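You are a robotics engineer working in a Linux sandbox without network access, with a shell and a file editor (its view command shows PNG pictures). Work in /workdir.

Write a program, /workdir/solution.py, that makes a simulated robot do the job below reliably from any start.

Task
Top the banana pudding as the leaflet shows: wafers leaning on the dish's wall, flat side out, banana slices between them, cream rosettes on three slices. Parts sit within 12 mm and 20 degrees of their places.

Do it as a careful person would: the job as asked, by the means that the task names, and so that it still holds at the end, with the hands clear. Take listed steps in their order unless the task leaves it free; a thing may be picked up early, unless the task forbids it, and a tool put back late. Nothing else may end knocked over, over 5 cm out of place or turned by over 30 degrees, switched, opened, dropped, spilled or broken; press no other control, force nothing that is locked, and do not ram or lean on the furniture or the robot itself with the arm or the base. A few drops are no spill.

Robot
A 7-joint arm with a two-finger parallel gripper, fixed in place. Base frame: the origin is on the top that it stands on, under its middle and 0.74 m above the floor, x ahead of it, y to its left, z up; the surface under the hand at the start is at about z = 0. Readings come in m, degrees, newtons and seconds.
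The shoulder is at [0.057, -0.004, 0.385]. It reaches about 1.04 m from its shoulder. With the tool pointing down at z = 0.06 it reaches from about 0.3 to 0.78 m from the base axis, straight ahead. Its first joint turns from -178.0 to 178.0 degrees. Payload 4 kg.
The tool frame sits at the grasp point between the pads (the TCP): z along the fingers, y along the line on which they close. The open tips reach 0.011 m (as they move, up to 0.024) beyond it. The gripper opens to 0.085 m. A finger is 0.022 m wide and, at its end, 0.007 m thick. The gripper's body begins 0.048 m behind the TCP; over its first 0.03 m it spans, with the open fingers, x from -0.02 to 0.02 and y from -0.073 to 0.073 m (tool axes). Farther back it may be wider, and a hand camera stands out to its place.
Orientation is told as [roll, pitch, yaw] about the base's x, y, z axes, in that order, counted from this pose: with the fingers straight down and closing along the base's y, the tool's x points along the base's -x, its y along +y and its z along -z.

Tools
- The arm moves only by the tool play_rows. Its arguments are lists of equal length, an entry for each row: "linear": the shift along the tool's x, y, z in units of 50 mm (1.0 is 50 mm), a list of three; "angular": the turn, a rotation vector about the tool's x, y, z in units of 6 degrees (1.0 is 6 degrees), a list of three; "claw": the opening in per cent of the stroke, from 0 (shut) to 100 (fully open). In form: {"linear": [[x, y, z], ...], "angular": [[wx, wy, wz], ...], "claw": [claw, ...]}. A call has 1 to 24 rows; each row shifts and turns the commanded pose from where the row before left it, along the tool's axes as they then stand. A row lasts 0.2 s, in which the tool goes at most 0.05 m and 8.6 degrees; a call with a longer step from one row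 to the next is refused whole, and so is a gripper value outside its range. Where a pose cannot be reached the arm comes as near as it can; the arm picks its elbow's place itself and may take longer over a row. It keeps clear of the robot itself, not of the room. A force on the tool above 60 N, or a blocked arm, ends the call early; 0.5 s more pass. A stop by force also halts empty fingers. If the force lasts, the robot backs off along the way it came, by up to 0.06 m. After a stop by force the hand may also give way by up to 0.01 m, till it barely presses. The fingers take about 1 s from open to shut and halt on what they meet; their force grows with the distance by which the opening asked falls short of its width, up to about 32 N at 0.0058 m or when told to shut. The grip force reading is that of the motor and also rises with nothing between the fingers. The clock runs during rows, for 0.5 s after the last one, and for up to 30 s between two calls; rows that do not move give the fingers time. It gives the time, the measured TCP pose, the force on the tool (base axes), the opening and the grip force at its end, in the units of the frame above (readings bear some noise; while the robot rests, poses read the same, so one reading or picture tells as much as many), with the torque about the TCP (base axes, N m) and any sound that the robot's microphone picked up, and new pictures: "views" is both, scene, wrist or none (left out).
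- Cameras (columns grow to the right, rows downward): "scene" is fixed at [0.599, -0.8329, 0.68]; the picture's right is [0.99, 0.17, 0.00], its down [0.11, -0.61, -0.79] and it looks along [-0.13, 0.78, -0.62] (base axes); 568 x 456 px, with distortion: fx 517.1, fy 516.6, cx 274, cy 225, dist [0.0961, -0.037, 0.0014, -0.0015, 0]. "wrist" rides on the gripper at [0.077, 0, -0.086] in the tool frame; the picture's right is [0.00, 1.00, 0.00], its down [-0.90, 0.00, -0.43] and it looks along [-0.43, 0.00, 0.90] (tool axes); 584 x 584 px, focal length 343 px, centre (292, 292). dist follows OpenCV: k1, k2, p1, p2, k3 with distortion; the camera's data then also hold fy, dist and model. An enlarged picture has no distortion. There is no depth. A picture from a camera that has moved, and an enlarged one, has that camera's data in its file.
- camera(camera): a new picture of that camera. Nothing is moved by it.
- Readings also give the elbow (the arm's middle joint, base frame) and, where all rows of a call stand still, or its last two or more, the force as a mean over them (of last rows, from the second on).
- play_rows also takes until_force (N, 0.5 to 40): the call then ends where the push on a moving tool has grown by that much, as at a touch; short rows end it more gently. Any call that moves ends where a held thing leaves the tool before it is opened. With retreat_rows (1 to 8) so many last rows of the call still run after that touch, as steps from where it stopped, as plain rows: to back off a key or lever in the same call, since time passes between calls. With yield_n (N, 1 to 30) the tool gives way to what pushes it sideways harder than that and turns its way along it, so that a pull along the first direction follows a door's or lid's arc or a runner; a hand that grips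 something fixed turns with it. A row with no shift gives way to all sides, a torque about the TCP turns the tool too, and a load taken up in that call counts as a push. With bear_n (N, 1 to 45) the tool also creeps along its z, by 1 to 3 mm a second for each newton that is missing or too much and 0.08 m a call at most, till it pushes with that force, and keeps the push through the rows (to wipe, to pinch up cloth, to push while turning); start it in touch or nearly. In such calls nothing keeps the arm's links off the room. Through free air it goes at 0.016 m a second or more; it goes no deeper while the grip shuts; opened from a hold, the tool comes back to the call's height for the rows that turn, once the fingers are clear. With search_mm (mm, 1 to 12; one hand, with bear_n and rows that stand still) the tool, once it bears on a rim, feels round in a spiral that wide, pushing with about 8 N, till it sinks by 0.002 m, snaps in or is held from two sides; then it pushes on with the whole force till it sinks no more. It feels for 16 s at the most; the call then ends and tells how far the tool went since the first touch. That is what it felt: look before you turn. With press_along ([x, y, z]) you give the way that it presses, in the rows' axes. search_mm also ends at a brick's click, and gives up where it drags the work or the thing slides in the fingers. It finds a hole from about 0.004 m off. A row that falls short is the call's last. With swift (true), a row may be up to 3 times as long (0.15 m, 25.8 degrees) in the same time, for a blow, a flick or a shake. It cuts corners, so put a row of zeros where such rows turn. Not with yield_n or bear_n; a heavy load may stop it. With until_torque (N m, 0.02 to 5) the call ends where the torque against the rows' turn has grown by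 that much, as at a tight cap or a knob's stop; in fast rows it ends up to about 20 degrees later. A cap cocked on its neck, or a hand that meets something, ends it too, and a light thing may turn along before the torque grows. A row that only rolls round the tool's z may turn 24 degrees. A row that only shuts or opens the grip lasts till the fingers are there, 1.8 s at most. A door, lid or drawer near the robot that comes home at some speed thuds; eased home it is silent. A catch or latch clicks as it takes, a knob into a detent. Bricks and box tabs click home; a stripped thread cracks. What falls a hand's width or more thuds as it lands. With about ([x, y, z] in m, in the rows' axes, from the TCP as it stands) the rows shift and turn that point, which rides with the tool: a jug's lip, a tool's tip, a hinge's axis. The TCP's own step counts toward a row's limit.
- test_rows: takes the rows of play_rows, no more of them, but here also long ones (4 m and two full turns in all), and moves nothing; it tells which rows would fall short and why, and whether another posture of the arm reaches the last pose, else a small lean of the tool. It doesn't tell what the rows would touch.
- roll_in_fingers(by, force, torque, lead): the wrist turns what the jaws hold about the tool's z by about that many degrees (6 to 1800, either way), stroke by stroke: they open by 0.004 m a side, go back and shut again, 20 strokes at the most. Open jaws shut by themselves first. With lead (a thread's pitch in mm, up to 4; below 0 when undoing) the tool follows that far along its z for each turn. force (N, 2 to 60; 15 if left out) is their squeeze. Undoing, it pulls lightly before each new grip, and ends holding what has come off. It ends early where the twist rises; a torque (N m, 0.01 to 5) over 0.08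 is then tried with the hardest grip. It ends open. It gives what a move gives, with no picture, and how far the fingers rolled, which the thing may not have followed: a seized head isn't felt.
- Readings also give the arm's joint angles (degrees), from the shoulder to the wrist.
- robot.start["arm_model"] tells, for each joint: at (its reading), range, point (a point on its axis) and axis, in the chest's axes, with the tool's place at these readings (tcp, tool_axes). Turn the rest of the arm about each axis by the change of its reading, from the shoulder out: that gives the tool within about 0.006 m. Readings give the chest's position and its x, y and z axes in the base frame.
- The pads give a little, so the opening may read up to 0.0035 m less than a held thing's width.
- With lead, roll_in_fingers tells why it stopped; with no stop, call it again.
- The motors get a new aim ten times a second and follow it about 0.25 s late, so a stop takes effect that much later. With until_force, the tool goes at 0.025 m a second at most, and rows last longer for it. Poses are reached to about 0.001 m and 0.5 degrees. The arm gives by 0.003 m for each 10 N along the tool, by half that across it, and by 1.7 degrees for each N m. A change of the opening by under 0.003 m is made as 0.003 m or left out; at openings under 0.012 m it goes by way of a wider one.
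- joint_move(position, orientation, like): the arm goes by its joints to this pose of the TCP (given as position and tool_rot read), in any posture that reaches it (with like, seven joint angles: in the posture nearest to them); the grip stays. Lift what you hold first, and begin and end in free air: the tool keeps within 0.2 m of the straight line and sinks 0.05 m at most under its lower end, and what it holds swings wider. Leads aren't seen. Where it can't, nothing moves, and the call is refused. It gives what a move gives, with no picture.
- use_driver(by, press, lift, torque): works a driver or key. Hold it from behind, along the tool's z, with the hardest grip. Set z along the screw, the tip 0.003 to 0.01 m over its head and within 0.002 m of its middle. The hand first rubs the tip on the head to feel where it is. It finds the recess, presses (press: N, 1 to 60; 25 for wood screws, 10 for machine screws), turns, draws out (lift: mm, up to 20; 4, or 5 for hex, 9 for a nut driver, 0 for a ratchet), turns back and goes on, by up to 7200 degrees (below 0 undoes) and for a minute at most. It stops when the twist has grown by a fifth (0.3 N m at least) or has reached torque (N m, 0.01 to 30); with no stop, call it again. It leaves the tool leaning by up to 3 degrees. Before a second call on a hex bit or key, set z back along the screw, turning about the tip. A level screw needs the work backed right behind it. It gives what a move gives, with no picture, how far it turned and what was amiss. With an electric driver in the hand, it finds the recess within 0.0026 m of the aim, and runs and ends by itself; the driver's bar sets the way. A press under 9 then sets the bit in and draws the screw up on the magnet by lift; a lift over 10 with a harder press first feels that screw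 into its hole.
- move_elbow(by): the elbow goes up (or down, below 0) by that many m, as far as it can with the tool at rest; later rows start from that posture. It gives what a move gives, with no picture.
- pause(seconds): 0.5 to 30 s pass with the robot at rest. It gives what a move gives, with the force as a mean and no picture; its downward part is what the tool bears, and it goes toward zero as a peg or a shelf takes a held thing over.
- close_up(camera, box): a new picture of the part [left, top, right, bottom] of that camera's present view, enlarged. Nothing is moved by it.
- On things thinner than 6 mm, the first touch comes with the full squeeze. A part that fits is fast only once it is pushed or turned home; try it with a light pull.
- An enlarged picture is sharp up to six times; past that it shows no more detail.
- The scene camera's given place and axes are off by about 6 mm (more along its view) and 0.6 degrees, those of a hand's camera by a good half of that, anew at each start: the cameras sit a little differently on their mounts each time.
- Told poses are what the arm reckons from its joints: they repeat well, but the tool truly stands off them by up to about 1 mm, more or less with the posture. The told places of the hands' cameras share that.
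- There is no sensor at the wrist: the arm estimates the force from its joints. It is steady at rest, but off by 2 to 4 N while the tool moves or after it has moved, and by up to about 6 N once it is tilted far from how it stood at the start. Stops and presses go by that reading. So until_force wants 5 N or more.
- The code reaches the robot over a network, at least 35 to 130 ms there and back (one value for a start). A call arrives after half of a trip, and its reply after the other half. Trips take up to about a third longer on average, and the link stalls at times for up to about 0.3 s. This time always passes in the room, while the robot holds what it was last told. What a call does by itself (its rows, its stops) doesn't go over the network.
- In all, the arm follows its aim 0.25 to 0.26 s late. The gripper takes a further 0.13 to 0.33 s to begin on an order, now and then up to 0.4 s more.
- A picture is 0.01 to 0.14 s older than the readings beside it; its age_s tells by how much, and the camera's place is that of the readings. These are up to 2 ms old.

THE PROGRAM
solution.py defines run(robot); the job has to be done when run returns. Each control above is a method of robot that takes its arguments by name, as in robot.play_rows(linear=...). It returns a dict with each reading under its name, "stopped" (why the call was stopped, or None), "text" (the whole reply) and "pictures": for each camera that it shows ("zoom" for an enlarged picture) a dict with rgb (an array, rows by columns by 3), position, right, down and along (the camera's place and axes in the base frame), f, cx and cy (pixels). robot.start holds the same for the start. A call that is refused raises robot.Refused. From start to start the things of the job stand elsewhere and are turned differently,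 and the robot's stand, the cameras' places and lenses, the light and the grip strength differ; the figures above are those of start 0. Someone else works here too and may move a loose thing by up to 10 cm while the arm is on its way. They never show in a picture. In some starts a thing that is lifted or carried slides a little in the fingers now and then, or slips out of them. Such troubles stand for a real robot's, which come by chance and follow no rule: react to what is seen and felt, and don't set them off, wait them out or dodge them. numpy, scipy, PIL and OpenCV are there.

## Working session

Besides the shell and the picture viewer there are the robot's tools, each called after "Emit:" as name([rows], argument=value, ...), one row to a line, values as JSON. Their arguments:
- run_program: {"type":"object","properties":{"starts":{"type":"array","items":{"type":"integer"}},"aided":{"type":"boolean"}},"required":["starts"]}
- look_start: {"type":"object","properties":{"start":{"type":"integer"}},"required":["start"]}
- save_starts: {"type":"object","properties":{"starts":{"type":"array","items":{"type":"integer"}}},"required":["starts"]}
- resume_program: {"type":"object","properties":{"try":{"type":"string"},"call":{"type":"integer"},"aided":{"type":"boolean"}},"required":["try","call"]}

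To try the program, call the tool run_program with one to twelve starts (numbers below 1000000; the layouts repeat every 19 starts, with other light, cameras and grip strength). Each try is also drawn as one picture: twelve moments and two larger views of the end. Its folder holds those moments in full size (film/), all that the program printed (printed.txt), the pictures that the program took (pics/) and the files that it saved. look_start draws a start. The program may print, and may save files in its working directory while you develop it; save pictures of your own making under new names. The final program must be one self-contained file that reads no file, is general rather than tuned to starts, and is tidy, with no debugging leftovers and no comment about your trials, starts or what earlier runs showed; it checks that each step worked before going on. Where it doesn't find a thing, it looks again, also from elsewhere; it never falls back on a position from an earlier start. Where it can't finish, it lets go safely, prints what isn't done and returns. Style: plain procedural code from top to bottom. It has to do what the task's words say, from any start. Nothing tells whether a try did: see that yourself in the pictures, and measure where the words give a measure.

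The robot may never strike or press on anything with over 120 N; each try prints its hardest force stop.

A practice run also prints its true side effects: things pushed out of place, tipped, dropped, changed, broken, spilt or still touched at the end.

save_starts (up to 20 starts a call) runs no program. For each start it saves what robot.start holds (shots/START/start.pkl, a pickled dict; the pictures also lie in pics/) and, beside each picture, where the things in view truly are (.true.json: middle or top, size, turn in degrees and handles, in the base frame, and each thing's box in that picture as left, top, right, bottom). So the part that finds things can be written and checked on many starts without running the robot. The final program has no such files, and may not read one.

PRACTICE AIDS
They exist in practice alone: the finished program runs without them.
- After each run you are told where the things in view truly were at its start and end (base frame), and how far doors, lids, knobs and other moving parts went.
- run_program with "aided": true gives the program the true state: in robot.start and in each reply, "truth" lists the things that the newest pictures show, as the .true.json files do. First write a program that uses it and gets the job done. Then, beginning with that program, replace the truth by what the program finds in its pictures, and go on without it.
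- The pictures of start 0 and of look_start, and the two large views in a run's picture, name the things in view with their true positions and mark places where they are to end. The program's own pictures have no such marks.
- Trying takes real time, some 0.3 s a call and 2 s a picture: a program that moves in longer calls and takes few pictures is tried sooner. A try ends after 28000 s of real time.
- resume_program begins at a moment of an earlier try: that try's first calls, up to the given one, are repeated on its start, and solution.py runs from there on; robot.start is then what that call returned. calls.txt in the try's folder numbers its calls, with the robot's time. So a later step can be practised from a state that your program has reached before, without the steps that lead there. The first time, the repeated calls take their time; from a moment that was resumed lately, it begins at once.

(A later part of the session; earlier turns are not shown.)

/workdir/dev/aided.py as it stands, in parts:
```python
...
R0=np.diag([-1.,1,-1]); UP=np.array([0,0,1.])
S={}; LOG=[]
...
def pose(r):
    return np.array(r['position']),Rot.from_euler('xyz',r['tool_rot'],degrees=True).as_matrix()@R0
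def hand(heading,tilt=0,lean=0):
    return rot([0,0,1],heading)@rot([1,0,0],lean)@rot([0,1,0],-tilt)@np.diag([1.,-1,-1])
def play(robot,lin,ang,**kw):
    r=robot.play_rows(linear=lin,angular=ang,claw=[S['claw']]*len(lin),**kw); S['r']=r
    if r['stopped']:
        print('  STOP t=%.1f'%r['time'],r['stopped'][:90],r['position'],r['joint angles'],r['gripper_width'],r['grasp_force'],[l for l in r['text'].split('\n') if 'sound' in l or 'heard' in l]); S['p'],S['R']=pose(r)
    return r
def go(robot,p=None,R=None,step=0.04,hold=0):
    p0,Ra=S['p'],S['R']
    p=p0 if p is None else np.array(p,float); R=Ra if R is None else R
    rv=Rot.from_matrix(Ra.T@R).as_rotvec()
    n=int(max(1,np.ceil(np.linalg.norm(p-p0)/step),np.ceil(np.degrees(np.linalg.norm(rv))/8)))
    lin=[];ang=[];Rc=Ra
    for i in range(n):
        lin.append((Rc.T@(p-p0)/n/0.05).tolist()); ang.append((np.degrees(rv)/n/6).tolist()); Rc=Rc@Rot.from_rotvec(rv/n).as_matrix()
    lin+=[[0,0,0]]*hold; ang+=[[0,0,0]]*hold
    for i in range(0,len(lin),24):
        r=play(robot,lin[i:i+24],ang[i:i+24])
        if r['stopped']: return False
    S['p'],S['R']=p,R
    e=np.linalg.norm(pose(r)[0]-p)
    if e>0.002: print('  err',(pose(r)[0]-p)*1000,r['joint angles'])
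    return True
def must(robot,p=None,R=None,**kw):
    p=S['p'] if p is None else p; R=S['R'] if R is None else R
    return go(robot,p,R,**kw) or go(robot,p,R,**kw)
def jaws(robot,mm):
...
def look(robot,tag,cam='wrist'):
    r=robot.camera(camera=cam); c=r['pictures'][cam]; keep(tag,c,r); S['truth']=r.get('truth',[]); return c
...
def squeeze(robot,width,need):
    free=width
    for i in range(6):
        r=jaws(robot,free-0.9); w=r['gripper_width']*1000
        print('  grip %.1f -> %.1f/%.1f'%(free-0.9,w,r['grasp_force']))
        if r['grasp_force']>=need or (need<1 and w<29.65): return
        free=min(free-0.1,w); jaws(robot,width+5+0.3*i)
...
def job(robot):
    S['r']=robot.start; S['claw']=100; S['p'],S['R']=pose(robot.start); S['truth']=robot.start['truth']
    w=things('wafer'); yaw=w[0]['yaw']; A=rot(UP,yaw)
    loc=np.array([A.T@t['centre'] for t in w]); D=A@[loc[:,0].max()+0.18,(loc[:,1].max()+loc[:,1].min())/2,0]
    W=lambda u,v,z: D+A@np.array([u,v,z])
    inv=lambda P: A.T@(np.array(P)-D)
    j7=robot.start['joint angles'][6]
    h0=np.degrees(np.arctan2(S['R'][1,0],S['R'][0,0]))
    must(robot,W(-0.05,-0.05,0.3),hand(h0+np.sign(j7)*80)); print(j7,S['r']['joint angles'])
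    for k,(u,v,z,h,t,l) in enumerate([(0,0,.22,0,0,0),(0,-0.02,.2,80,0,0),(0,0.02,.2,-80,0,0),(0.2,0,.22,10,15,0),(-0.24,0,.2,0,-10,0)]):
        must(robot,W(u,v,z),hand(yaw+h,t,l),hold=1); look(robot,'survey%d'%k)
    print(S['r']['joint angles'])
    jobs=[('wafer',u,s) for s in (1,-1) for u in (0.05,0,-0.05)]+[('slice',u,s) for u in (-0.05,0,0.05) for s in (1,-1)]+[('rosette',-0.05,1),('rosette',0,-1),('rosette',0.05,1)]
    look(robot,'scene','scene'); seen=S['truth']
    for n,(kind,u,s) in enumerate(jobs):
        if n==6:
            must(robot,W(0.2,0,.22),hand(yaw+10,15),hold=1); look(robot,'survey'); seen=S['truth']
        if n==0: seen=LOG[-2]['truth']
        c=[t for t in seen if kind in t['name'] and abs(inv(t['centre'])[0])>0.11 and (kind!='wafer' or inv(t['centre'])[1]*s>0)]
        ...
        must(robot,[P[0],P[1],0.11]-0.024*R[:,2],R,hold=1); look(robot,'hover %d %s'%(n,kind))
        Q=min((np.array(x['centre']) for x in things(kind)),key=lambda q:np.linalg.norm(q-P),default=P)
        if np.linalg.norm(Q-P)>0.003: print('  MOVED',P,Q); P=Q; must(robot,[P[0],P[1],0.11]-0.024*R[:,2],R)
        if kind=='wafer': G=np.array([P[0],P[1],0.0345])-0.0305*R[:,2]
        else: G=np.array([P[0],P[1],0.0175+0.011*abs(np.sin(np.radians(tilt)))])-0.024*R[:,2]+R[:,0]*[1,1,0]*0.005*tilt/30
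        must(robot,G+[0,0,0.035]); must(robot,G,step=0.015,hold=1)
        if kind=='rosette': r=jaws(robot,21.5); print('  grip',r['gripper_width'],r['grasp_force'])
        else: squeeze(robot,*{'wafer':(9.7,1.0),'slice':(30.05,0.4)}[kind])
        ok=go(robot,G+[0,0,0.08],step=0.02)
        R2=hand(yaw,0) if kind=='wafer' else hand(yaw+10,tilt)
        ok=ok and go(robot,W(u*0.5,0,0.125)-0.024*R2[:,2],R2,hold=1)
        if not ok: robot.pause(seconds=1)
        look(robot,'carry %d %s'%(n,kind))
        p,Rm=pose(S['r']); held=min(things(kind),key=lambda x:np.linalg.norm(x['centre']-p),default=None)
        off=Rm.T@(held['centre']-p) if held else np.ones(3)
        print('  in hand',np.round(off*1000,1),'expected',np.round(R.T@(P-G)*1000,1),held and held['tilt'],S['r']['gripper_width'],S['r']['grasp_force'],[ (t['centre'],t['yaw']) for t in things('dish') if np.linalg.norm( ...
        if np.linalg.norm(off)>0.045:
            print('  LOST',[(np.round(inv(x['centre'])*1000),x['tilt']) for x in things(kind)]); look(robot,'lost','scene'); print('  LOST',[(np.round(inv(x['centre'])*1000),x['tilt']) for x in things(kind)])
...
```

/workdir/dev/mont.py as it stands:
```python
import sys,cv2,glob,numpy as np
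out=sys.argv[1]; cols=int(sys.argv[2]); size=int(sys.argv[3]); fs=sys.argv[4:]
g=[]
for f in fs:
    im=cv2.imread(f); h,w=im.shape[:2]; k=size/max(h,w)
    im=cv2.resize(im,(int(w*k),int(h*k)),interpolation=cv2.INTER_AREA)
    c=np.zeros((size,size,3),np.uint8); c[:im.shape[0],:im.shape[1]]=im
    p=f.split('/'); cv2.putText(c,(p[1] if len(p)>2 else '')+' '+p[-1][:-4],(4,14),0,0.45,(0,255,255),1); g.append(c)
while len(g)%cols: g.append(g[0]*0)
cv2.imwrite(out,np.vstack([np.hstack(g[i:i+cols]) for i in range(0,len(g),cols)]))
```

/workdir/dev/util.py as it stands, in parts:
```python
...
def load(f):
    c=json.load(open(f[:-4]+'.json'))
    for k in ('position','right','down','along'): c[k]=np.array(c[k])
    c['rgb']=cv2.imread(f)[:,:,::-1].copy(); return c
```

View /workdir/start0/pics/000_scene.png

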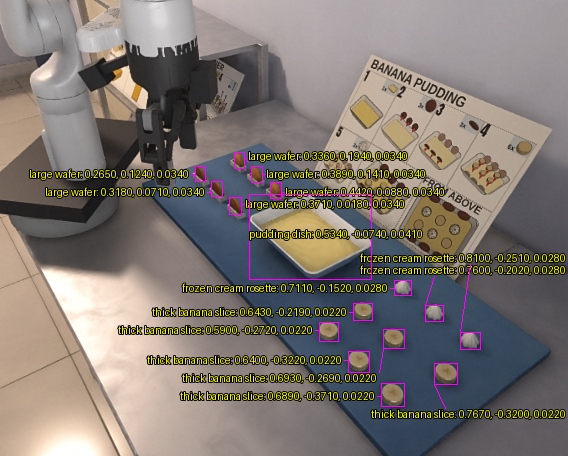

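```bash
cd /workdir; ls runs/004_start0/pics/*.png runs/005_start0/pics/*.png; python3 dev/mont.py tmp/a.png 3 584 $(ls runs/004_start0/pics/*.png | head -9); python3 - <<E
import pickle
for i in range(19):
    s=pickle.load(open(f'shots/{i}/start.pkl','rb')); print(i,s['position'],s['tool_rot'],s['joint angles'],s['pictures']['scene']['position'])
print(s['arm_model']); print(s['text'])
E
```

```text
runs/004_start0/pics/000_scene.png
runs/004_start0/pics/000_wrist.png
runs/004_start0/pics/003_wrist.png
runs/004_start0/pics/004_zoom.png
runs/004_start0/pics/005_zoom.png
runs/004_start0/pics/007_wrist.png
runs/004_start0/pics/009_wrist.png
runs/004_start0/pics/010_zoom.png
runs/004_start0/pics/014_wrist.png
runs/004_start0/pics/015_zoom.png
runs/004_start0/pics/016_zoom.png
runs/004_start0/pics/017_zoom.png
runs/004_start0/pics/020_wrist.png
runs/004_start0/pics/021_zoom.png
runs/004_start0/pics/023_wrist.png
runs/004_start0/pics/024_zoom.png
runs/004_start0/pics/026_wrist.png
runs/004_start0/pics/029_wrist.png
runs/004_start0/pics/030_zoom.png
runs/004_start0/pics/031_zoom.png
runs/005_start0/pics/000_scene.png
runs/005_start0/pics/000_wrist.png
runs/005_start0/pics/006_zoom.png
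runs/005_start0/pics/009_wrist.png
runs/005_start0/pics/010_zoom.png
runs/005_start0/pics/014_zoom.png
runs/005_start0/pics/017_zoom.png
runs/005_start0/pics/018_wrist.png
runs/005_start0/pics/024_zoom.png
runs/005_start0/pics/027_wrist.png
runs/005_start0/pics/028_zoom.png
runs/005_start0/pics/031_zoom.png
runs/005_start0/pics/035_zoom.png
runs/005_start0/pics/036_wrist.png
runs/005_start0/pics/042_zoom.png
runs/005_start0/pics/045_wrist.png
runs/005_start0/pics/046_zoom.png
runs/005_start0/pics/052_wrist.png
runs/005_start0/pics/057_zoom.png
runs/005_start0/pics/059_wrist.png
runs/005_start0/pics/060_zoom.png
runs/005_start0/pics/066_wrist.png
runs/005_start0/pics/071_zoom.png
runs/005_start0/pics/074_wrist.png
runs/005_start0/pics/075_zoom.png
runs/005_start0/pics/081_wrist.png
runs/005_start0/pics/086_zoom.png
runs/005_start0/pics/088_wrist.png
runs/005_start0/pics/089_zoom.png
runs/005_start0/pics/095_wrist.png
runs/005_start0/pics/100_zoom.png
runs/005_start0/pics/102_wrist.png
runs/005_start0/pics/103_zoom.png
runs/005_start0/pics/109_wrist.png
runs/005_start0/pics/114_zoom.png
runs/005_start0/pics/116_wrist.png
runs/005_start0/pics/117_zoom.png
runs/005_start0/pics/123_wrist.png
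runs/005_start0/pics/125_wrist.png
runs/005_start0/pics/126_zoom.png
0 [0.3838, -0.3038, 0.3397] [0.0, 0.0, 0.0] [-39.5, 21.7, 5.5, 92.0, -2.3, 66.3, -134.5] [ 0.599  -0.8329  0.68  ]
1 [0.3196, -0.4403, 0.3279] [-0.3, 0.0, 0.1] [-52.8, 30.7, 11.2, 79.9, -5.9, 69.7, -115.4] [ 0.507  -1.0332  1.0763]
2 [0.5141, 0.3071, 0.3011] [0.0, 0.0, 0.0] [27.3, 37.9, -12.2, 73.0, 7.9, 69.9, 140.3] [ 0.7057 -0.7155  0.7823]
3 [0.4552, 0.2663, 0.3757] [0.0, -0.1, 0.0] [17.8, 26.6, -25.4, 80.4, 11.5, 75.5, 136.3] [ 0.4557 -0.8353  1.1995]
4 [0.3671, 0.2733, 0.2979] [0.1, 0.0, 0.1] [32.3, 21.3, -12.3, 102.2, 5.2, 57.1, 133.5] [ 0.516  -1.1749  0.8257]
5 [0.5103, -0.1866, 0.3484] [0.0, 0.1, 0.0] [1.8, 29.9, 39.6, 83.2, -19.3, 73.9, -140.6] [ 0.5915 -0.8629  0.6396]
6 [0.5268, -0.1006, 0.334] [0.0, 0.0, 0.0] [19.5, 32.4, 51.8, 87.2, -26.1, 73.1, -144.4] [ 0.6904 -0.9869  1.0181]
7 [0.5297, -0.1206, 0.2705] [0.0, 0.0, -0.1] [12.4, 35.8, 43.5, 91.8, -26.8, 63.3, -142.2] [ 1.0199 -0.1377  0.8264]
8 [0.5428, -0.0247, 0.3203] [0.0, 0.0, 0.0] [38.8, 49.1, 83.1, 87.8, -48.8, 86.2, -135.0] [ 0.6611 -0.8657  0.7002]
9 [0.545, -0.0198, 0.2777] [-0.1, -0.1, 0.0] [-37.8, 48.2, -66.7, 88.5, 45.6, 73.9, 144.8] [1.0093 0.0607 0.7516]
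10 [0.158, 0.436, 0.292] [0.1, 0.0, 0.0] [70.1, 25.6, -10.1, 96.1, 5.1, 58.6, 98.1] [ 1.1384 -0.1273  1.1813]
11 [0.4591, 0.0281, 0.3651] [0.0, 0.0, 0.0] [-44.2, 36.0, -79.3, 95.4, 36.0, 79.3, 139.7] [ 0.4839 -0.6318  0.8983]
12 [0.5367, -0.0838, 0.3467] [0.1, 0.1, 0.1] [19.6, 31.8, 49.0, 84.2, -24.3, 75.1, -148.5] [ 0.7036 -0.8037  0.6822]
13 [0.4171, 0.2914, 0.2934] [-0.1, 0.1, 0.0] [30.6, 27.5, -12.5, 93.0, 6.6, 60.3, 134.9] [ 0.7719 -0.7197  0.7825]
14 [0.5398, -0.0637, 0.3156] [0.0, 0.0, 0.0] [23.8, 34.7, 52.1, 87.9, -28.3, 71.4, -147.4] [ 0.8411 -0.7379  0.7231]
15 [0.3382, -0.4251, 0.2791] [0.1, 0.0, 0.0] [-54.4, 33.2, 4.2, 84.9, -2.7, 62.1, -120.8] [ 0.6321 -0.8142  0.7504]
16 [0.4626, -0.2392, 0.2811] [0.0, 0.0, 0.0] [-14.6, 29.4, 24.5, 93.8, -13.6, 59.7, -136.8] [ 0.7744 -0.6631  0.8015]
17 [0.3071, -0.3457, 0.3007] [0.0, 0.0, 0.0] [-52.1, 21.9, 3.4, 99.8, -1.5, 58.4, -123.9] [ 0.6186 -0.7605  0.8117]
18 [0.3627, -0.3547, 0.3231] [0.0, 0.1, -0.1] [-46.9, 25.4, 4.1, 89.4, -1.9, 65.3, -128.6] [ 0.7099 -0.6163  0.8971]
{'at': [-46.92, 25.44, 4.12, 89.38, -1.93, 65.32, -128.61], 'range': [[-175.0, 175.0], [-126.0, 126.0], [-175.0, 175.0], [2.0, 145.0], [-175.0, 175.0], [-117.0, 117.0], [-175.0, 175.0]], 'point': [[0.06, 0.0, -0.1283], [0.0561, -0.0037, 0.0], [0.1131, -0.074, 0.19], [0.1798, -0.136, 0.3798], [0.3027, -0.28, 0.2923], [0.3627, -0.3552, 0.248], [0.3627, -0.3549, 0.0805]], 'axis': [[0.0, 0.0, 1.0], [0.7304, 0.683, 0.0], [-0.2934, 0.3138, -0.903], [0.7728, 0.6338, -0.0309], [-0.5658, 0.7103, 0.4187], [0.7821, 0.6232, -0.0003], [0.001, -0.0007, 1.0]], 'slides': [False, False, False, False, False, False, False], 'tcp': [0.3626, -0.3548, -0.0615], 'tool_axes': [[-1.0, 0.001, 0.001], [0.001, 1.0, 0.0007], [-0.001, 0.0007, -1.0]]}
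time: 0.0
position: [0.3627, -0.3547, 0.3231]
tool_rot: [0.0, 0.1, -0.1]
wrist_force: [0.0, 0.0, 0.0]
ft_torque: [0.0, 0.0, 0.0]
gripper_width: 0.0851
grasp_force: 0.0
joint angles: [-46.9, 25.4, 4.1, 89.4, -1.9, 65.3, -128.6]
elbow: [0.1799, -0.136, 0.765]
chest position: [-0.0001, -0.0001, 0.3849]
chest axes: [[1.0, 0.0, 0.0], [0.0, 1.0, 0.0], [0.0, 0.0, 1.0]]
```

View /workdir/tmp/a.png

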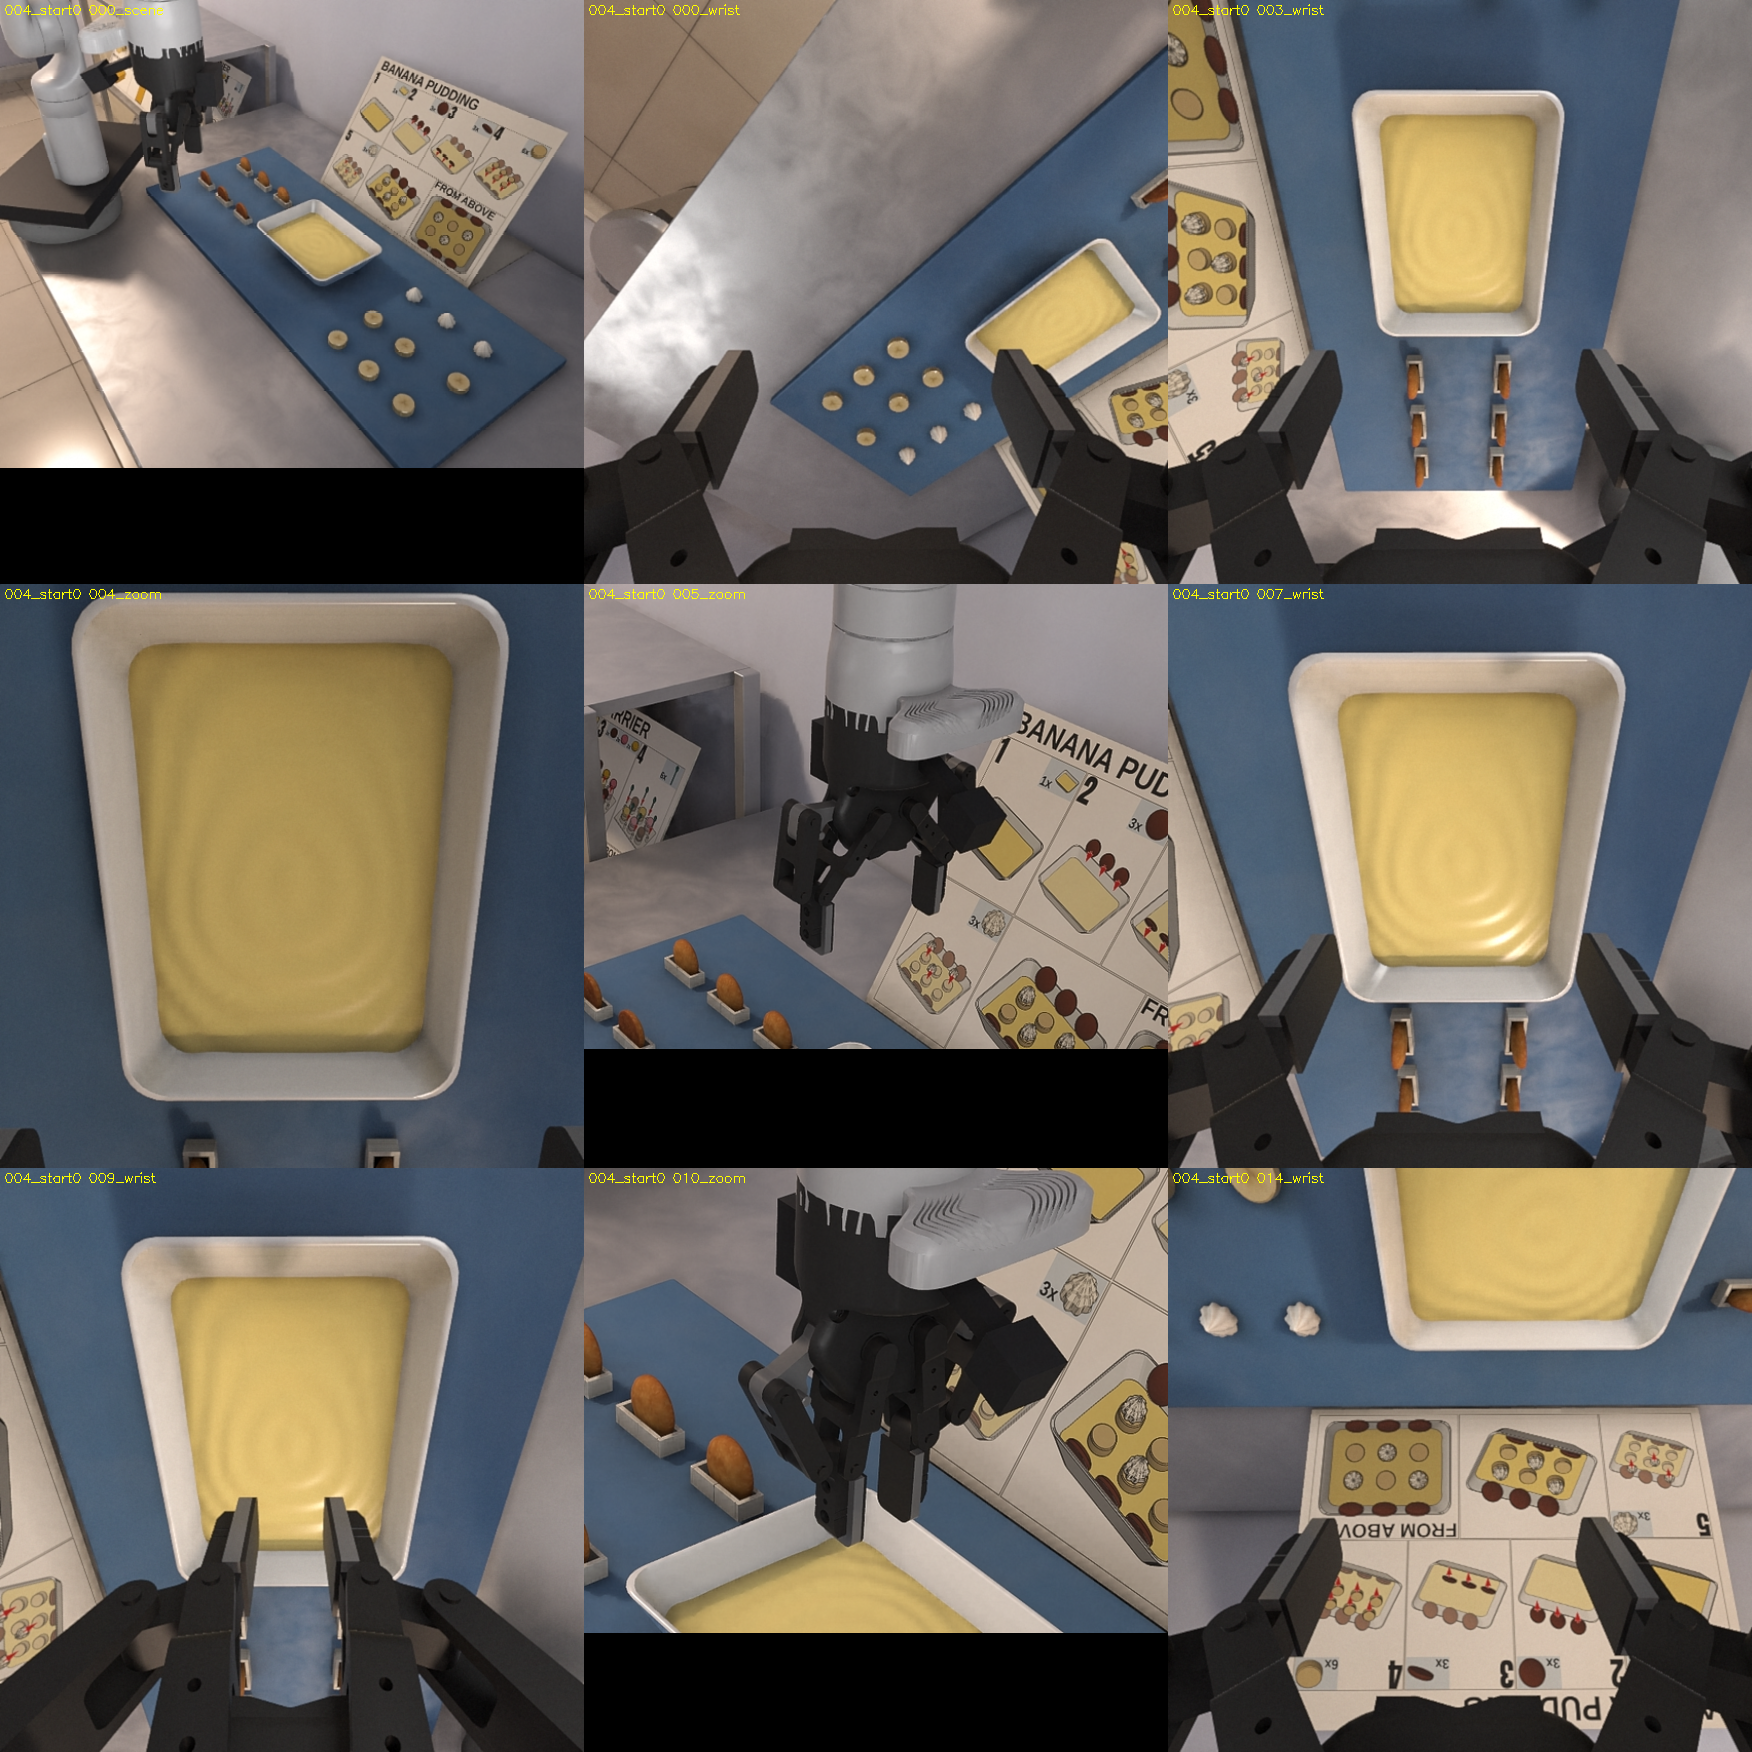

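```bash
cd /workdir; python3 - <<'E'
s=open('dev/aided.py').read()
s=s.replace("""    for i in range(0,len(lin),24):
        r=play(robot,lin[i:i+24],ang[i:i+24])
        if r['stopped']: return False
    S['p'],S['R']=p,R
    e=np.linalg.norm(pose(r)[0]-p)
    if e>0.002: print('  err',(pose(r)[0]-p)*1000,r['joint angles'])
    return True
""","""    for i in range(0,len(lin),24):
        r=play(robot,lin[i:i+24],ang[i:i+24])
        if r['stopped']: return False
    S['p'],S['R']=p,R
    pm,Rm=pose(r); e=np.linalg.norm(pm-p); a=np.degrees(Rot.from_matrix(Rm.T@R).magnitude())
    if e>0.002 or a>1: print('  err',(pm-p)*1000,a,r['joint angles'],r['text'][:200].replace('\\n',' | '))
    if e>0.004 or a>2: S['p'],S['R']=pm,Rm; return False
    return True
""")
s=s.replace("""    j7=robot.start['joint angles'][6]
    h0=np.degrees(np.arctan2(S['R'][1,0],S['R'][0,0]))
    must(robot,W(-0.05,-0.05,0.3),hand(h0+np.sign(j7)*80)); print(j7,S['r']['joint angles'])
""","""    must(robot,[S['p'][0],S['p'][1],0.36])
    p=W(0,-0.04,0.36); az=np.degrees(np.arctan2(p[1],p[0]-0.06)); R=hand(yaw)
    r=robot.joint_move(position=p.tolist(),orientation=Rot.from_matrix(R@R0).as_euler('xyz',degrees=True).tolist(),like=[az,30,0,80,0,70,yaw-az+45])
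    S['r']=r; S['p'],S['R']=p,R; print(az,r['joint angles'],r['stopped'],pose(r)[0]-p)
""")
s=s.replace("if r['grasp_force']>=need or (need<1 and w<29.65): return","if r['grasp_force']>=need: return")
s=s.replace("look(robot,'survey%d'%k)","look(robot,'survey%d'%k); print(S['r']['joint angles'])")
s=s.replace("        ok=go(robot,G+[0,0,0.08],step=0.02)\n","        ok=go(robot,G+[0,0,0.08],step=0.02,hold=1); look(robot,'lift %d %s'%(n,kind))\n")
open('dev/aided.py','w').write(s)
E
cp dev/aided.py solution.py
```

```text
(no output)
```

Emit:
run_program(starts=[1,2,7,9], aided=true)

```text
start 1: the program ran to its end; ended at 283 s after 254 calls; force stops 0; side effects: none; picture: runs/012_start1/film.png
truly, at the start (base frame, m): large wafer middle [0.336, 0.194, 0.034], turned -45.0 degrees; thick banana slice middle [0.59, -0.272, 0.022], turned -45.0 degrees; large wafer middle [0.389, 0.141, 0.034], turned -45.0 degrees; thick banana slice middle [0.64, -0.322, 0.022], turned 10.0 degrees; large wafer middle [0.442, 0.088, 0.034], turned -45.0 degrees; thick banana slice middle [0.689, -0.371, 0.022], turned 65.0 degrees; large wafer middle [0.265, 0.124, 0.034], turned -45.0 degrees; thick banana slice middle [0.649, -0.211, 0.022], turned -168.0 degrees; large wafer middle [0.318, 0.071, 0.034], turned -45.0 degrees; thick banana slice middle [0.693, -0.269, 0.022], turned 175.0 degrees; large wafer middle [0.371, 0.018, 0.034], turned -45.0 degrees; thick banana slice middle [0.754, -0.307, 0.022], turned 90.0 degrees; frozen cream rosette middle [0.692, -0.146, 0.028], turned -121.0 degrees; frozen cream rosette middle [0.745, -0.19, 0.028], turned -36.0 degrees; frozen cream rosette middle [0.825, -0.257, 0.028], turned -171.0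 degrees
truly, at the end (base frame, m): large wafer middle [0.545, 0.006, 0.065], turned -45.0 degrees; thick banana slice middle [0.481, -0.054, 0.052], turned -53.0 degrees; large wafer middle [0.58, -0.029, 0.065], turned -45.0 degrees; thick banana slice middle [0.517, -0.091, 0.052], turned 4.0 degrees; large wafer middle [0.616, -0.065, 0.065], turned -45.0 degrees; thick banana slice middle [0.584, -0.093, 0.052], turned 61.0 degrees; large wafer middle [0.452, -0.084, 0.065], turned -55.0 degrees; thick banana slice middle [0.619, -0.18, 0.022], turned -177.0 degrees; large wafer middle [0.489, -0.121, 0.065], turned -45.0 degrees; thick banana slice middle [0.548, -0.058, 0.052], turned 163.0 degrees; large wafer middle [0.371, 0.018, 0.034], turned -45.0 degrees; thick banana slice middle [0.553, -0.125, 0.052], turned 79.0 degrees; frozen cream rosette middle [0.513, -0.023, 0.058], turned -138.0 degrees; frozen cream rosette middle [0.517, -0.089, 0.069], turned -53.0 degrees; frozen cream rosette middle [0.584, -0.094, 0.069], turned 171.0 degrees; pudding dish middle [0.534, -0.074, 0.041], turned -45.0 degrees
  -0.7354] 0.47457197452684363 [-18.2, 71.4, 23.0, 35.1, -23.7, 66.4, 7.8] time: 220.3 | position: [0.7476, -0.3063, 0.1329] | tool_rot: [0.1, 9.7, 155.8] | wrist_force: [-1.0, 0.9, 0.8] | ft_torque: [-0.07, -0.15, -0.07] | gripper_width: 0.0445 | grasp_force: 0.0 | joint angles: [-18.2, 
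  err [-1.8897 -0.922  -0.3455] 0.4186605832279387 [-18.5, 78.9, 21.7, 34.7, -24.2, 59.2, 8.0] time: 222.8 | position: [0.7498, -0.3069, 0.0427] | tool_rot: [0.1, 9.8, 155.8] | wrist_force: [0.3, 0.9, 0.9] | ft_torque: [-0.07, 0.12, 0.03] | gripper_width: 0.0445 | grasp_force: 0.0 | joint angles: [-18.5, 78.
  grip 29.2 -> 29.6/0.9
  err [-2.2897  0.078  -0.6455] 0.38122793726695664 [-17.9, 72.3, 23.7, 35.3, -24.7, 65.3, 8.1] time: 225.7 | position: [0.7494, -0.3059, 0.1224] | tool_rot: [0.1, 9.9, 155.8] | wrist_force: [-0.8, 2.1, 0.2] | ft_torque: [-0.34, -0.23, 0.01] | gripper_width: 0.0296 | grasp_force: 0.5 | joint angles: [-17.9, 7
  in hand [ 0.5  0.7 21.4] expected [-1.2 -0.  21.2] 0 0.0296 0.5 []
  placed (array([ 49., -22.,  52.]), 0)
12 rosette t=234.3 [ 0.692 -0.146  0.028] tilt 0
  grip 0.0241 5.6
  in hand [ 2.6  0.2 12. ] expected [ 0.   0.  13.5] 0 0.0241 5.6 []
  placed (array([-51.,  22.,  58.]), 0)
13 rosette t=249.7 [ 0.745 -0.19   0.028] tilt 2
  err [-1.1929 -1.2239 -1.0854] 0.32628018547322446 [-9.6, 70.8, 23.6, 35.9, -23.4, 74.2, 7.9] time: 252.1 | position: [0.743, -0.191, 0.1329] | tool_rot: [-0.1, 1.9, 164.2] | wrist_force: [-1.9, 0.5, 1.6] | ft_torque: [-0.09, -0.27, -0.12] | gripper_width: 0.0405 | grasp_force: 0.0 | joint angles: [-9.6, 70
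  err [-1.9139 -0.6348 -1.0693] 0.4186531007279978 [-9.8, 77.9, 22.2, 36.9, -23.9, 66.1, 8.3] time: 254.5 | position: [0.7426, -0.1905, 0.0408] | tool_rot: [-0.1, 1.9, 164.1] | wrist_force: [-0.3, 0.2, 0.6] | ft_torque: [-0.14, 0.09, 0.11] | gripper_width: 0.0405 | grasp_force: 0.0 | joint angles: [-9.8, 77
  grip 0.0245 6.8
  in hand [ 2.   0.8 13. ] expected [ 0.  -0.  13.9] 0 0.0245 6.2 []
  placed (array([ -2., -22.,  69.]), 0)
14 rosette t=265.6 [ 0.825 -0.257  0.028] tilt 19
  err [-1.4314 -1.2348 -0.7737] 0.21320186971770233 [-13.0, 79.8, 22.3, 35.1, -27.0, 49.1, 9.6] time: 271.1 | position: [0.819, -0.2567, 0.043] | tool_rot: [0.1, 18.9, 161.3] | wrist_force: [1.6, 1.0, 0.3] | ft_torque: [-0.07, 0.25, 0.02] | gripper_width: 0.0405 | grasp_force: 0.0 | joint angles: [-13.0, 79.8
  grip 0.0248 7.3
  in hand [ 0.8  0.5 15.4] expected [-0.6 -0.  16.5] 0 0.0248 7.0 []
  placed (array([49., 22., 69.]), 0)

start 2: the program ran to its end; ended at 313 s after 268 calls; force stops 0; side effects: none; picture: runs/012_start2/film.png
truly, at the start (base frame, m): large wafer middle [0.336, 0.194, 0.034], turned -45.0 degrees; thick banana slice middle [0.59, -0.293, 0.022], turned -64.0 degrees; large wafer middle [0.389, 0.141, 0.034], turned -45.0 degrees; thick banana slice middle [0.64, -0.322, 0.022], turned 10.0 degrees; large wafer middle [0.442, 0.088, 0.034], turned -45.0 degrees; thick banana slice middle [0.689, -0.371, 0.022], turned 65.0 degrees; large wafer middle [0.265, 0.124, 0.034], turned -45.0 degrees; thick banana slice middle [0.643, -0.219, 0.022], turned 120.0 degrees; large wafer middle [0.318, 0.071, 0.034], turned -45.0 degrees; thick banana slice middle [0.693, -0.269, 0.022], turned 175.0 degrees; large wafer middle [0.371, 0.018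, 0.034], turned -45.0 degrees; thick banana slice middle [0.742, -0.318, 0.022], turned -130.0 degrees; frozen cream rosette middle [0.711, -0.152, 0.028], turned -45.0 degrees; frozen cream rosette middle [0.763, -0.217, 0.028], turned -92.0 degrees; frozen cream rosette middle [0.81, -0.251, 0.028], turned -45.0 degrees; pudding leaflet middle [0.726, 0.118, 0.133], turned -45.0 degrees
truly, at the end (base frame, m): large wafer middle [0.545, 0.006, 0.065], turned -45.0 degrees; thick banana slice middle [0.482, -0.054, 0.052], turned -70.0 degrees; large wafer middle [0.58, -0.029, 0.065], turned -45.0 degrees; thick banana slice middle [0.517, -0.091, 0.052], turned 4.0 degrees; large wafer middle [0.616, -0.065, 0.065], turned -45.0 degrees; thick banana slice middle [0.584, -0.093, 0.052], turned 61.0 degrees; large wafer middle [0.452, -0.084, 0.065], turned -54.0 degrees; thick banana slice middle [0.513, -0.023, 0.052], turned 106.0 degrees; large wafer middle [0.49, -0.121, 0.065], turned -45.0 degrees; thick banana slice middle [0.549, -0.057, 0.052], turned 163.0 degrees; large wafer middle [0.524, -0.156, 0.065], turned -45.0 degrees; thick banana slice middle [0.552, -0.124, 0.052], turned -139.0 degrees; frozen cream rosette middle [0.512, -0.023, 0.069], turned -67.0 degrees; frozen cream rosette middle [0.515, -0.089, 0.069], turned -110.0 degrees; frozen cream rosette middle [0.581, -0.093, 0.069], turned -61.0 degrees; pudding dish middle [0.534, -0.074, 0.041], turned -45.0 degrees
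, 1.8] | ft_torque: [0.01, -0.08, -0.02] | gripper_width: 0.024 | grasp_force: 9.0 | joint angles: [6.2, 43.6
  err [-1.9989 -0.3293 -0.08  ] 0.3795745758200523 [4.0, 47.1, 19.8, 109.8, -31.6, 22.8, 3.0] time: 292.0 | position: [0.5134, -0.0879, 0.0837] | tool_rot: [0.2, 5.7, 144.9] | wrist_force: [-0.5, 1.5, 1.8] | ft_torque: [-0.23, 0.01, -0.03] | gripper_width: 0.024 | grasp_force: 8.5 | joint angles: [4.0, 47.1
  placed (array([ -3., -24.,  69.]), 0)
14 rosette t=295.5 [ 0.81  -0.251  0.028] tilt 16
  err [-2.5267 -0.9995 -0.8703] 0.28025520834447265 [-12.7, 71.3, 22.5, 36.9, -24.7, 58.8, 8.8] time: 298.2 | position: [0.8012, -0.2499, 0.1322] | tool_rot: [0.0, 15.8, 161.3] | wrist_force: [0.7, 0.6, 2.5] | ft_torque: [0.0, 0.14, -0.07] | gripper_width: 0.0404 | grasp_force: 0.1 | joint angles: [-12.7, 71.
  err [-2.5575 -1.6859  0.0977] 0.22032478561525246 [-13.1, 75.9, 21.7, 36.4, -25.0, 54.5, 9.1] time: 299.2 | position: [0.8036, -0.2514, 0.0787] | tool_rot: [0.0, 15.9, 161.3] | wrist_force: [-0.5, 0.2, 2.6] | ft_torque: [0.02, 0.04, -0.22] | gripper_width: 0.0404 | grasp_force: 0.2 | joint angles: [-13.1, 7
  err [-2.1575 -0.8859 -0.4023] 0.22032478561525246 [-13.2, 79.1, 21.1, 35.6, -25.2, 52.1, 9.0] time: 300.6 | position: [0.804, -0.2506, 0.0432] | tool_rot: [0.0, 15.9, 161.3] | wrist_force: [-1.4, 1.0, 2.0] | ft_torque: [-0.14, -0.11, -0.02] | gripper_width: 0.0404 | grasp_force: 0.1 | joint angles: [-13.2, 
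  grip 0.0248 12.0
  err [-2.3575 -0.5859 -1.3023] 0.43587933618778746 [-13.0, 72.6, 21.6, 35.7, -23.5, 58.4, 8.1] time: 304.0 | position: [0.8038, -0.2503, 0.1223] | tool_rot: [0.2, 15.7, 161.3] | wrist_force: [-0.7, 1.4, 2.1] | ft_torque: [-0.15, 0.03, -0.09] | gripper_width: 0.0248 | grasp_force: 11.6 | joint angles: [-13.0,
  err [-2.388   0.1125  0.0297] 0.4815771365403161 [13.6, 40.0, 27.5, 112.4, -29.4, 19.3, -2.3] time: 306.6 | position: [0.5439, -0.0883, 0.1481] | tool_rot: [0.4, 15.8, 144.9] | wrist_force: [0.4, 1.6, 2.4] | ft_torque: [-0.11, 0.07, -0.13] | gripper_width: 0.0248 | grasp_force: 12.5 | joint angles: [13.6, 4
  in hand [ 2.  -0.  16.2] expected [-0.4  0.  16.1] 0 0.0248 12.5 []
  err [-2.3262  0.5998  0.0218] 0.4815771365403161 [9.2, 49.5, 21.8, 106.4, -32.1, 14.8, -1.5] time: 309.1 | position: [0.5774, -0.0901, 0.0858] | tool_rot: [0.4, 15.8, 144.9] | wrist_force: [-0.2, 1.5, 2.4] | ft_torque: [-0.2, 0.07, -0.06] | gripper_width: 0.0248 | grasp_force: 11.5 | joint angles: [9.2, 49
  placed (array([46., 20., 69.]), 0)

start 7: the program ran to its end; ended at 292 s after 260 calls; force stops 0; side effects: none; picture: runs/012_start7/film.png
truly, at the start (base frame, m): large wafer middle [0.15, 0.325, 0.034], turned 0.0 degrees; thick banana slice middle [0.66, 0.175, 0.022], turned 0.0 degrees; large wafer middle [0.225, 0.325, 0.034], turned 0.0 degrees; thick banana slice middle [0.73, 0.175, 0.022], turned 55.0 degrees; large wafer middle [0.3, 0.325, 0.034], turned 0.0 degrees; thick banana slice middle [0.8, 0.175, 0.022], turned 110.0 degrees; large wafer middle [0.15, 0.225, 0.034], turned 0.0 degrees; thick banana slice middle [0.66, 0.25, 0.022], turned 165.0 degrees; large wafer middle [0.225, 0.225, 0.034], turned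 0.0 degrees; thick banana slice middle [0.73, 0.25, 0.022], turned -140.0 degrees; large wafer middle [0.3, 0.225, 0.034], turned 0.0 degrees; thick banana slice middle [0.8, 0.25, 0.022], turned -85.0 degrees; frozen cream rosette middle [0.66, 0.345, 0.028], turned 0.0 degrees; frozen cream rosette middle [0.717, 0.344, 0.028], turned 63.0 degrees; frozen cream rosette middle [0.814, 0.348, 0.028], turned 101.0 degrees
truly, at the end (base frame, m): large wafer middle [0.43, 0.339, 0.065], turned 0.0 degrees; thick banana slice middle [0.429, 0.297, 0.052], turned -7.0 degrees; large wafer middle [0.48, 0.339, 0.065], turned 0.0 degrees; thick banana slice middle [0.479, 0.297, 0.052], turned 51.0 degrees; large wafer middle [0.53, 0.339, 0.064], turned 0.0 degrees; thick banana slice middle [0.528, 0.297, 0.052], turned 108.0 degrees; large wafer middle [0.428, 0.21, 0.065], turned -7.0 degrees; thick banana slice middle [0.429, 0.252, 0.052], turned 152.0 degrees; large wafer middle [0.481, 0.21, 0.065], turned 0.0 degrees; thick banana slice middle [0.479, 0.253, 0.052], turned -150.0 degrees; large wafer middle [0.529, 0.21, 0.065], turned 0.0 degrees; thick banana slice middle [0.53, 0.252, 0.052], turned -93.0 degrees; frozen cream rosette middle [0.43, 0.297, 0.069], turned -10.0 degrees; frozen cream rosette middle [0.48, 0.252, 0.069], turned 46.0 degrees; frozen cream rosette middle [0.53, 0.297, 0.069], turned 85.0 degrees; pudding dish middle [0.48, 0.275, 0.041], turned 0.0 degrees
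114.2 [0.15  0.225 0.034] tilt -15
  err [-0.894  -0.8     1.6393] 0.23407239159705762 [54.1, 38.8, 3.6, 137.1, -45.8, 19.7, -5.9] time: 117.6 | position: [0.157, 0.2242, 0.1006] | tool_rot: [0.1, -15.2, 179.9] | wrist_force: [0.7, 0.7, -0.4] | ft_torque: [-0.07, 0.0, -0.06] | gripper_width: 0.0198 | grasp_force: 0.1 | joint angles: [54.1, 38.
  grip 8.8 -> 9.5/0.0
  grip 8.6 -> 9.1/0.3
  grip 8.2 -> 9.1/1.9
  in hand [ 1.4 -0.9 31.6] expected [ 0.1  0.  31. ] 92 0.0091 2.2 []
  err [-1.3897 -0.323   1.4471] 0.3740256085610318 [-7.3, 42.1, -17.6, 121.5, -47.1, 21.1, 38.8] time: 133.6 | position: [0.4272, 0.1768, 0.1312] | tool_rot: [-27.2, 0.1, 179.7] | wrist_force: [0.0, 1.7, -1.0] | ft_torque: [-0.12, 0.04, -0.13] | gripper_width: 0.016 | grasp_force: 0.2 | joint angles: [-7.3, 42
  placed (array([-52., -65.,  65.]), 62)
6 slice t=137.5 [0.66  0.175 0.022] tilt 0
  grip 29.2 -> 29.3/0.1
  grip 28.4 -> 28.5/0.7
  in hand [ 1.1 -0.2 20.8] expected [ 0.   0.  19.5] 0 0.0285 0.6 []
  placed (array([-51.,  22.,  52.]), 0)
7 slice t=155.0 [0.66  0.25  0.022] tilt 0
  grip 29.2 -> 29.6/0.3
  grip 28.7 -> 28.9/1.0
  in hand [ 1.4 -0.4 20.6] expected [ 0.   0.  19.5] 0 0.0289 0.4 []
  placed (array([-51., -23.,  52.]), 0)
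8 slice t=172.4 [0.73  0.175 0.022] tilt 0
  grip 29.2 -> 30.0/1.2
  in hand [ 0.8 -0.3 20.1] expected [ 0.   0.  19.5] 0 0.03 0.2 []
  placed (array([-1., 22., 52.]), 0)
9 slice t=188.3 [0.73  0.25  0.022] tilt 3
  grip 29.2 -> 29.3/0.8
  in hand [ 0.1  0.1 20. ] expected [-0.3  0.  20.1] 0 0.0293 0.2 []
  placed (array([ -1., -22.,  52.]), 0)
10 slice t=204.4 [0.8   0.175 0.022] tilt 10
  grip 29.2 -> 29.3/0.4
  in hand [ 0.   0.1 22. ] expected [-1.2 -0.  21.2] 0 0.0293 0.2 []
  placed (array([48., 22., 52.]), 0)
11 slice t=221.3 [0.8   0.25  0.022] tilt 14
  grip 29.2 -> 29.3/0.1
  grip 28.4 -> 28.5/0.3
  grip 27.6 -> 27.7/1.4
  in hand [-1.  -0.6 21.7] expected [-1.8  0.  21.7] 0 0.0277 0.8 []
  placed (array([ 50., -23.,  52.]), 0)
12 rosette t=242.0 [0.66  0.345 0.028] tilt 0
  grip 0.0247 8.0
  in hand [ 0.6  0.2 12.2] expected [ 0.   0.  13.5] 0 0.0243 7.0 []
  placed (array([-50.,  22.,  69.]), 0)
13 rosette t=257.3 [0.717 0.344 0.028] tilt 7
  grip 0.0247 8.3
  in hand [ 0.  -0.5 14.1] expected [-0.  -0.  14.8] 0 0.0247 8.4 []
  placed (array([  0., -23.,  69.]), 0)
14 rosette t=273.1 [0.814 0.348 0.028] tilt 23
  grip 0.0239 6.4
  in hand [ 0.3 -0.8 16.4] expected [-0.8 -0.  16.9] 0 0.0239 6.1 []
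  placed (array([50., 22., 69.]), 0)

start 9: the program ran to its end; ended at 315 s after 258 calls; force stops 0; side effects: none; picture: runs/012_start9/film.png
truly, at the start (base frame, m): large wafer middle [0.05, 0.375, 0.034], turned 0.0 degrees; thick banana slice middle [0.56, 0.225, 0.022], turned 0.0 degrees; large wafer middle [0.125, 0.375, 0.034], turned 0.0 degrees; thick banana slice middle [0.63, 0.225, 0.022], turned 55.0 degrees; large wafer middle [0.2, 0.375, 0.034], turned 0.0 degrees; thick banana slice middle [0.7, 0.225, 0.022], turned 110.0 degrees; large wafer middle [0.05, 0.275, 0.034], turned 0.0 degrees; thick banana slice middle [0.548, 0.302, 0.022], turned 33.0 degrees; large wafer middle [0.125, 0.275, 0.034], turned 0.0 degrees; thick banana slice middle [0.63, 0.3, 0.022], turned -140.0 degrees; large wafer middle [0.2, 0.275, 0.034], turned 0.0 degrees; thick banana slice middle [0.7, 0.3, 0.022], turned -85.0 degrees; frozen cream rosette middle [0.546, 0.396, 0.028], turned -3.0 degrees; frozen cream rosette middle [0.63, 0.395, 0.028], turned 0.0 degrees; frozen cream rosette middle [0.7, 0.395, 0.028], turned 0.0 degrees
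truly, at the end (base frame, m): large wafer middle [0.329, 0.39, 0.065], turned 0.0 degrees; thick banana slice middle [0.329, 0.302, 0.052], turned -15.0 degrees; large wafer middle [0.379, 0.39, 0.065], turned 0.0 degrees; thick banana slice middle [0.38, 0.349, 0.052], turned 44.0 degrees; large wafer middle [0.43, 0.39, 0.065], turned 0.0 degrees; thick banana slice middle [0.429, 0.349, 0.052], turned 101.0 degrees; large wafer middle [0.326, 0.26, 0.065], turned 0.0 degrees; thick banana slice middle [0.329, 0.348, 0.052], turned 10.0 degrees; large wafer middle [0.38, 0.26, 0.065], turned 0.0 degrees; thick banana slice middle [0.379, 0.302, 0.052], turned -157.0 degrees; large wafer middle [0.429, 0.26, 0.065], turned 0.0 degrees; thick banana slice middle [0.429, 0.302, 0.052], turned -100.0 degrees; frozen cream rosette middle [0.329, 0.347, 0.069], turned -33.0 degrees; frozen cream rosette middle [0.379, 0.302, 0.069], turned -25.0 degrees; frozen cream rosette middle [0.429, 0.347, 0.069], turned -21.0 degrees; pudding dish middle [0.38, 0.325, 0.041], turned 0.0 degrees
| position: [0.6974, 0.3931, 0.0746] | tool_rot: [0.2, 8.6, -148.6] | wrist_force: [-1.9, -0.6, -1.6] | ft_torque: [0.02, -0.32, -0.02] | gripper_width: 0.0403 | grasp_force: 0.0 | joint angles: [26.6, 
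  err [-1.1658 -1.0063 -2.6253] 0.43407218028176275 [26.8, 79.9, -20.1, 34.0, 22.7, 59.6, -7.9] time: 302.6 | position: [0.6969, 0.3928, 0.0403] | tool_rot: [0.1, 8.7, -148.6] | wrist_force: [-1.2, -0.4, 0.7] | ft_torque: [-0.02, -0.29, 0.0] | gripper_width: 0.0403 | grasp_force: 0.0 | joint angles: [26.8, 79
  grip 0.0248 17.0
  err [-0.6658 -0.9063 -2.9253] 0.33199116746765217 [26.7, 73.5, -20.4, 33.7, 21.5, 66.1, -6.8] time: 305.7 | position: [0.6974, 0.3929, 0.12] | tool_rot: [0.1, 8.7, -148.2] | wrist_force: [-1.9, -0.7, -2.1] | ft_torque: [-0.08, -0.33, -0.12] | gripper_width: 0.0248 | grasp_force: 17.7 | joint angles: [26.7, 
  err [-0.8026 -0.5481 -2.0045] 0.41231051330800184 [41.9, 38.5, -7.1, 108.4, 21.1, 28.0, -55.6] time: 308.3 | position: [0.4005, 0.3238, 0.1467] | tool_rot: [0.0, 8.6, -170.1] | wrist_force: [-1.2, 0.4, -0.8] | ft_torque: [-0.18, -0.2, 0.03] | gripper_width: 0.0248 | grasp_force: 17.3 | joint angles: [41.9, 3
  in hand [ 0.4  0.2 13.9] expected [-0.1  0.  15.1] 0 0.0248 17.3 []
  err [-1.0062 -0.479  -2.6822] 0.41231051330800184 [42.2, 45.3, -6.3, 102.3, 21.3, 27.2, -55.1] time: 309.5 | position: [0.4264, 0.3463, 0.1117] | tool_rot: [0.0, 8.6, -170.1] | wrist_force: [-0.8, -0.9, 0.7] | ft_torque: [-0.06, -0.12, 0.07] | gripper_width: 0.0248 | grasp_force: 16.8 | joint angles: [42.2, 
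  err [-1.2062 -0.679  -2.3822] 0.3162277298936351 [43.5, 48.7, -4.4, 102.8, 22.0, 23.1, -56.2] time: 310.9 | position: [0.4262, 0.3461, 0.082] | tool_rot: [0.0, 8.7, -170.1] | wrist_force: [-0.4, 0.4, 0.2] | ft_torque: [-0.13, -0.22, -0.01] | gripper_width: 0.0248 | grasp_force: 17.1 | joint angles: [43.5, 4
  err [-1.2062 -0.079  -2.0822] 0.3162277298936351 [42.2, 44.0, -6.5, 102.2, 20.6, 28.5, -54.4] time: 313.4 | position: [0.4262, 0.3467, 0.1223] | tool_rot: [0.0, 8.7, -170.1] | wrist_force: [-1.9, 0.2, -3.1] | ft_torque: [-0.14, -0.47, -0.1] | gripper_width: 0.0325 | grasp_force: 0.0 | joint angles: [42.2, 4
  err [-1.   0.  -1.9] 0.14142134726243036 [52.3, 33.3, -2.1, 113.8, 19.5, 28.3, -70.8] time: 314.8 | position: [0.349, 0.325, 0.1681] | tool_rot: [-0.1, 9.9, -180.0] | wrist_force: [1.9, 0.2, -2.1] | ft_torque: [-0.11, 0.18, -0.07] | gripper_width: 0.0325 | grasp_force: 0.0 | joint angles: [52.3, 33.
  placed (array([49., 22., 69.]), 0)
```

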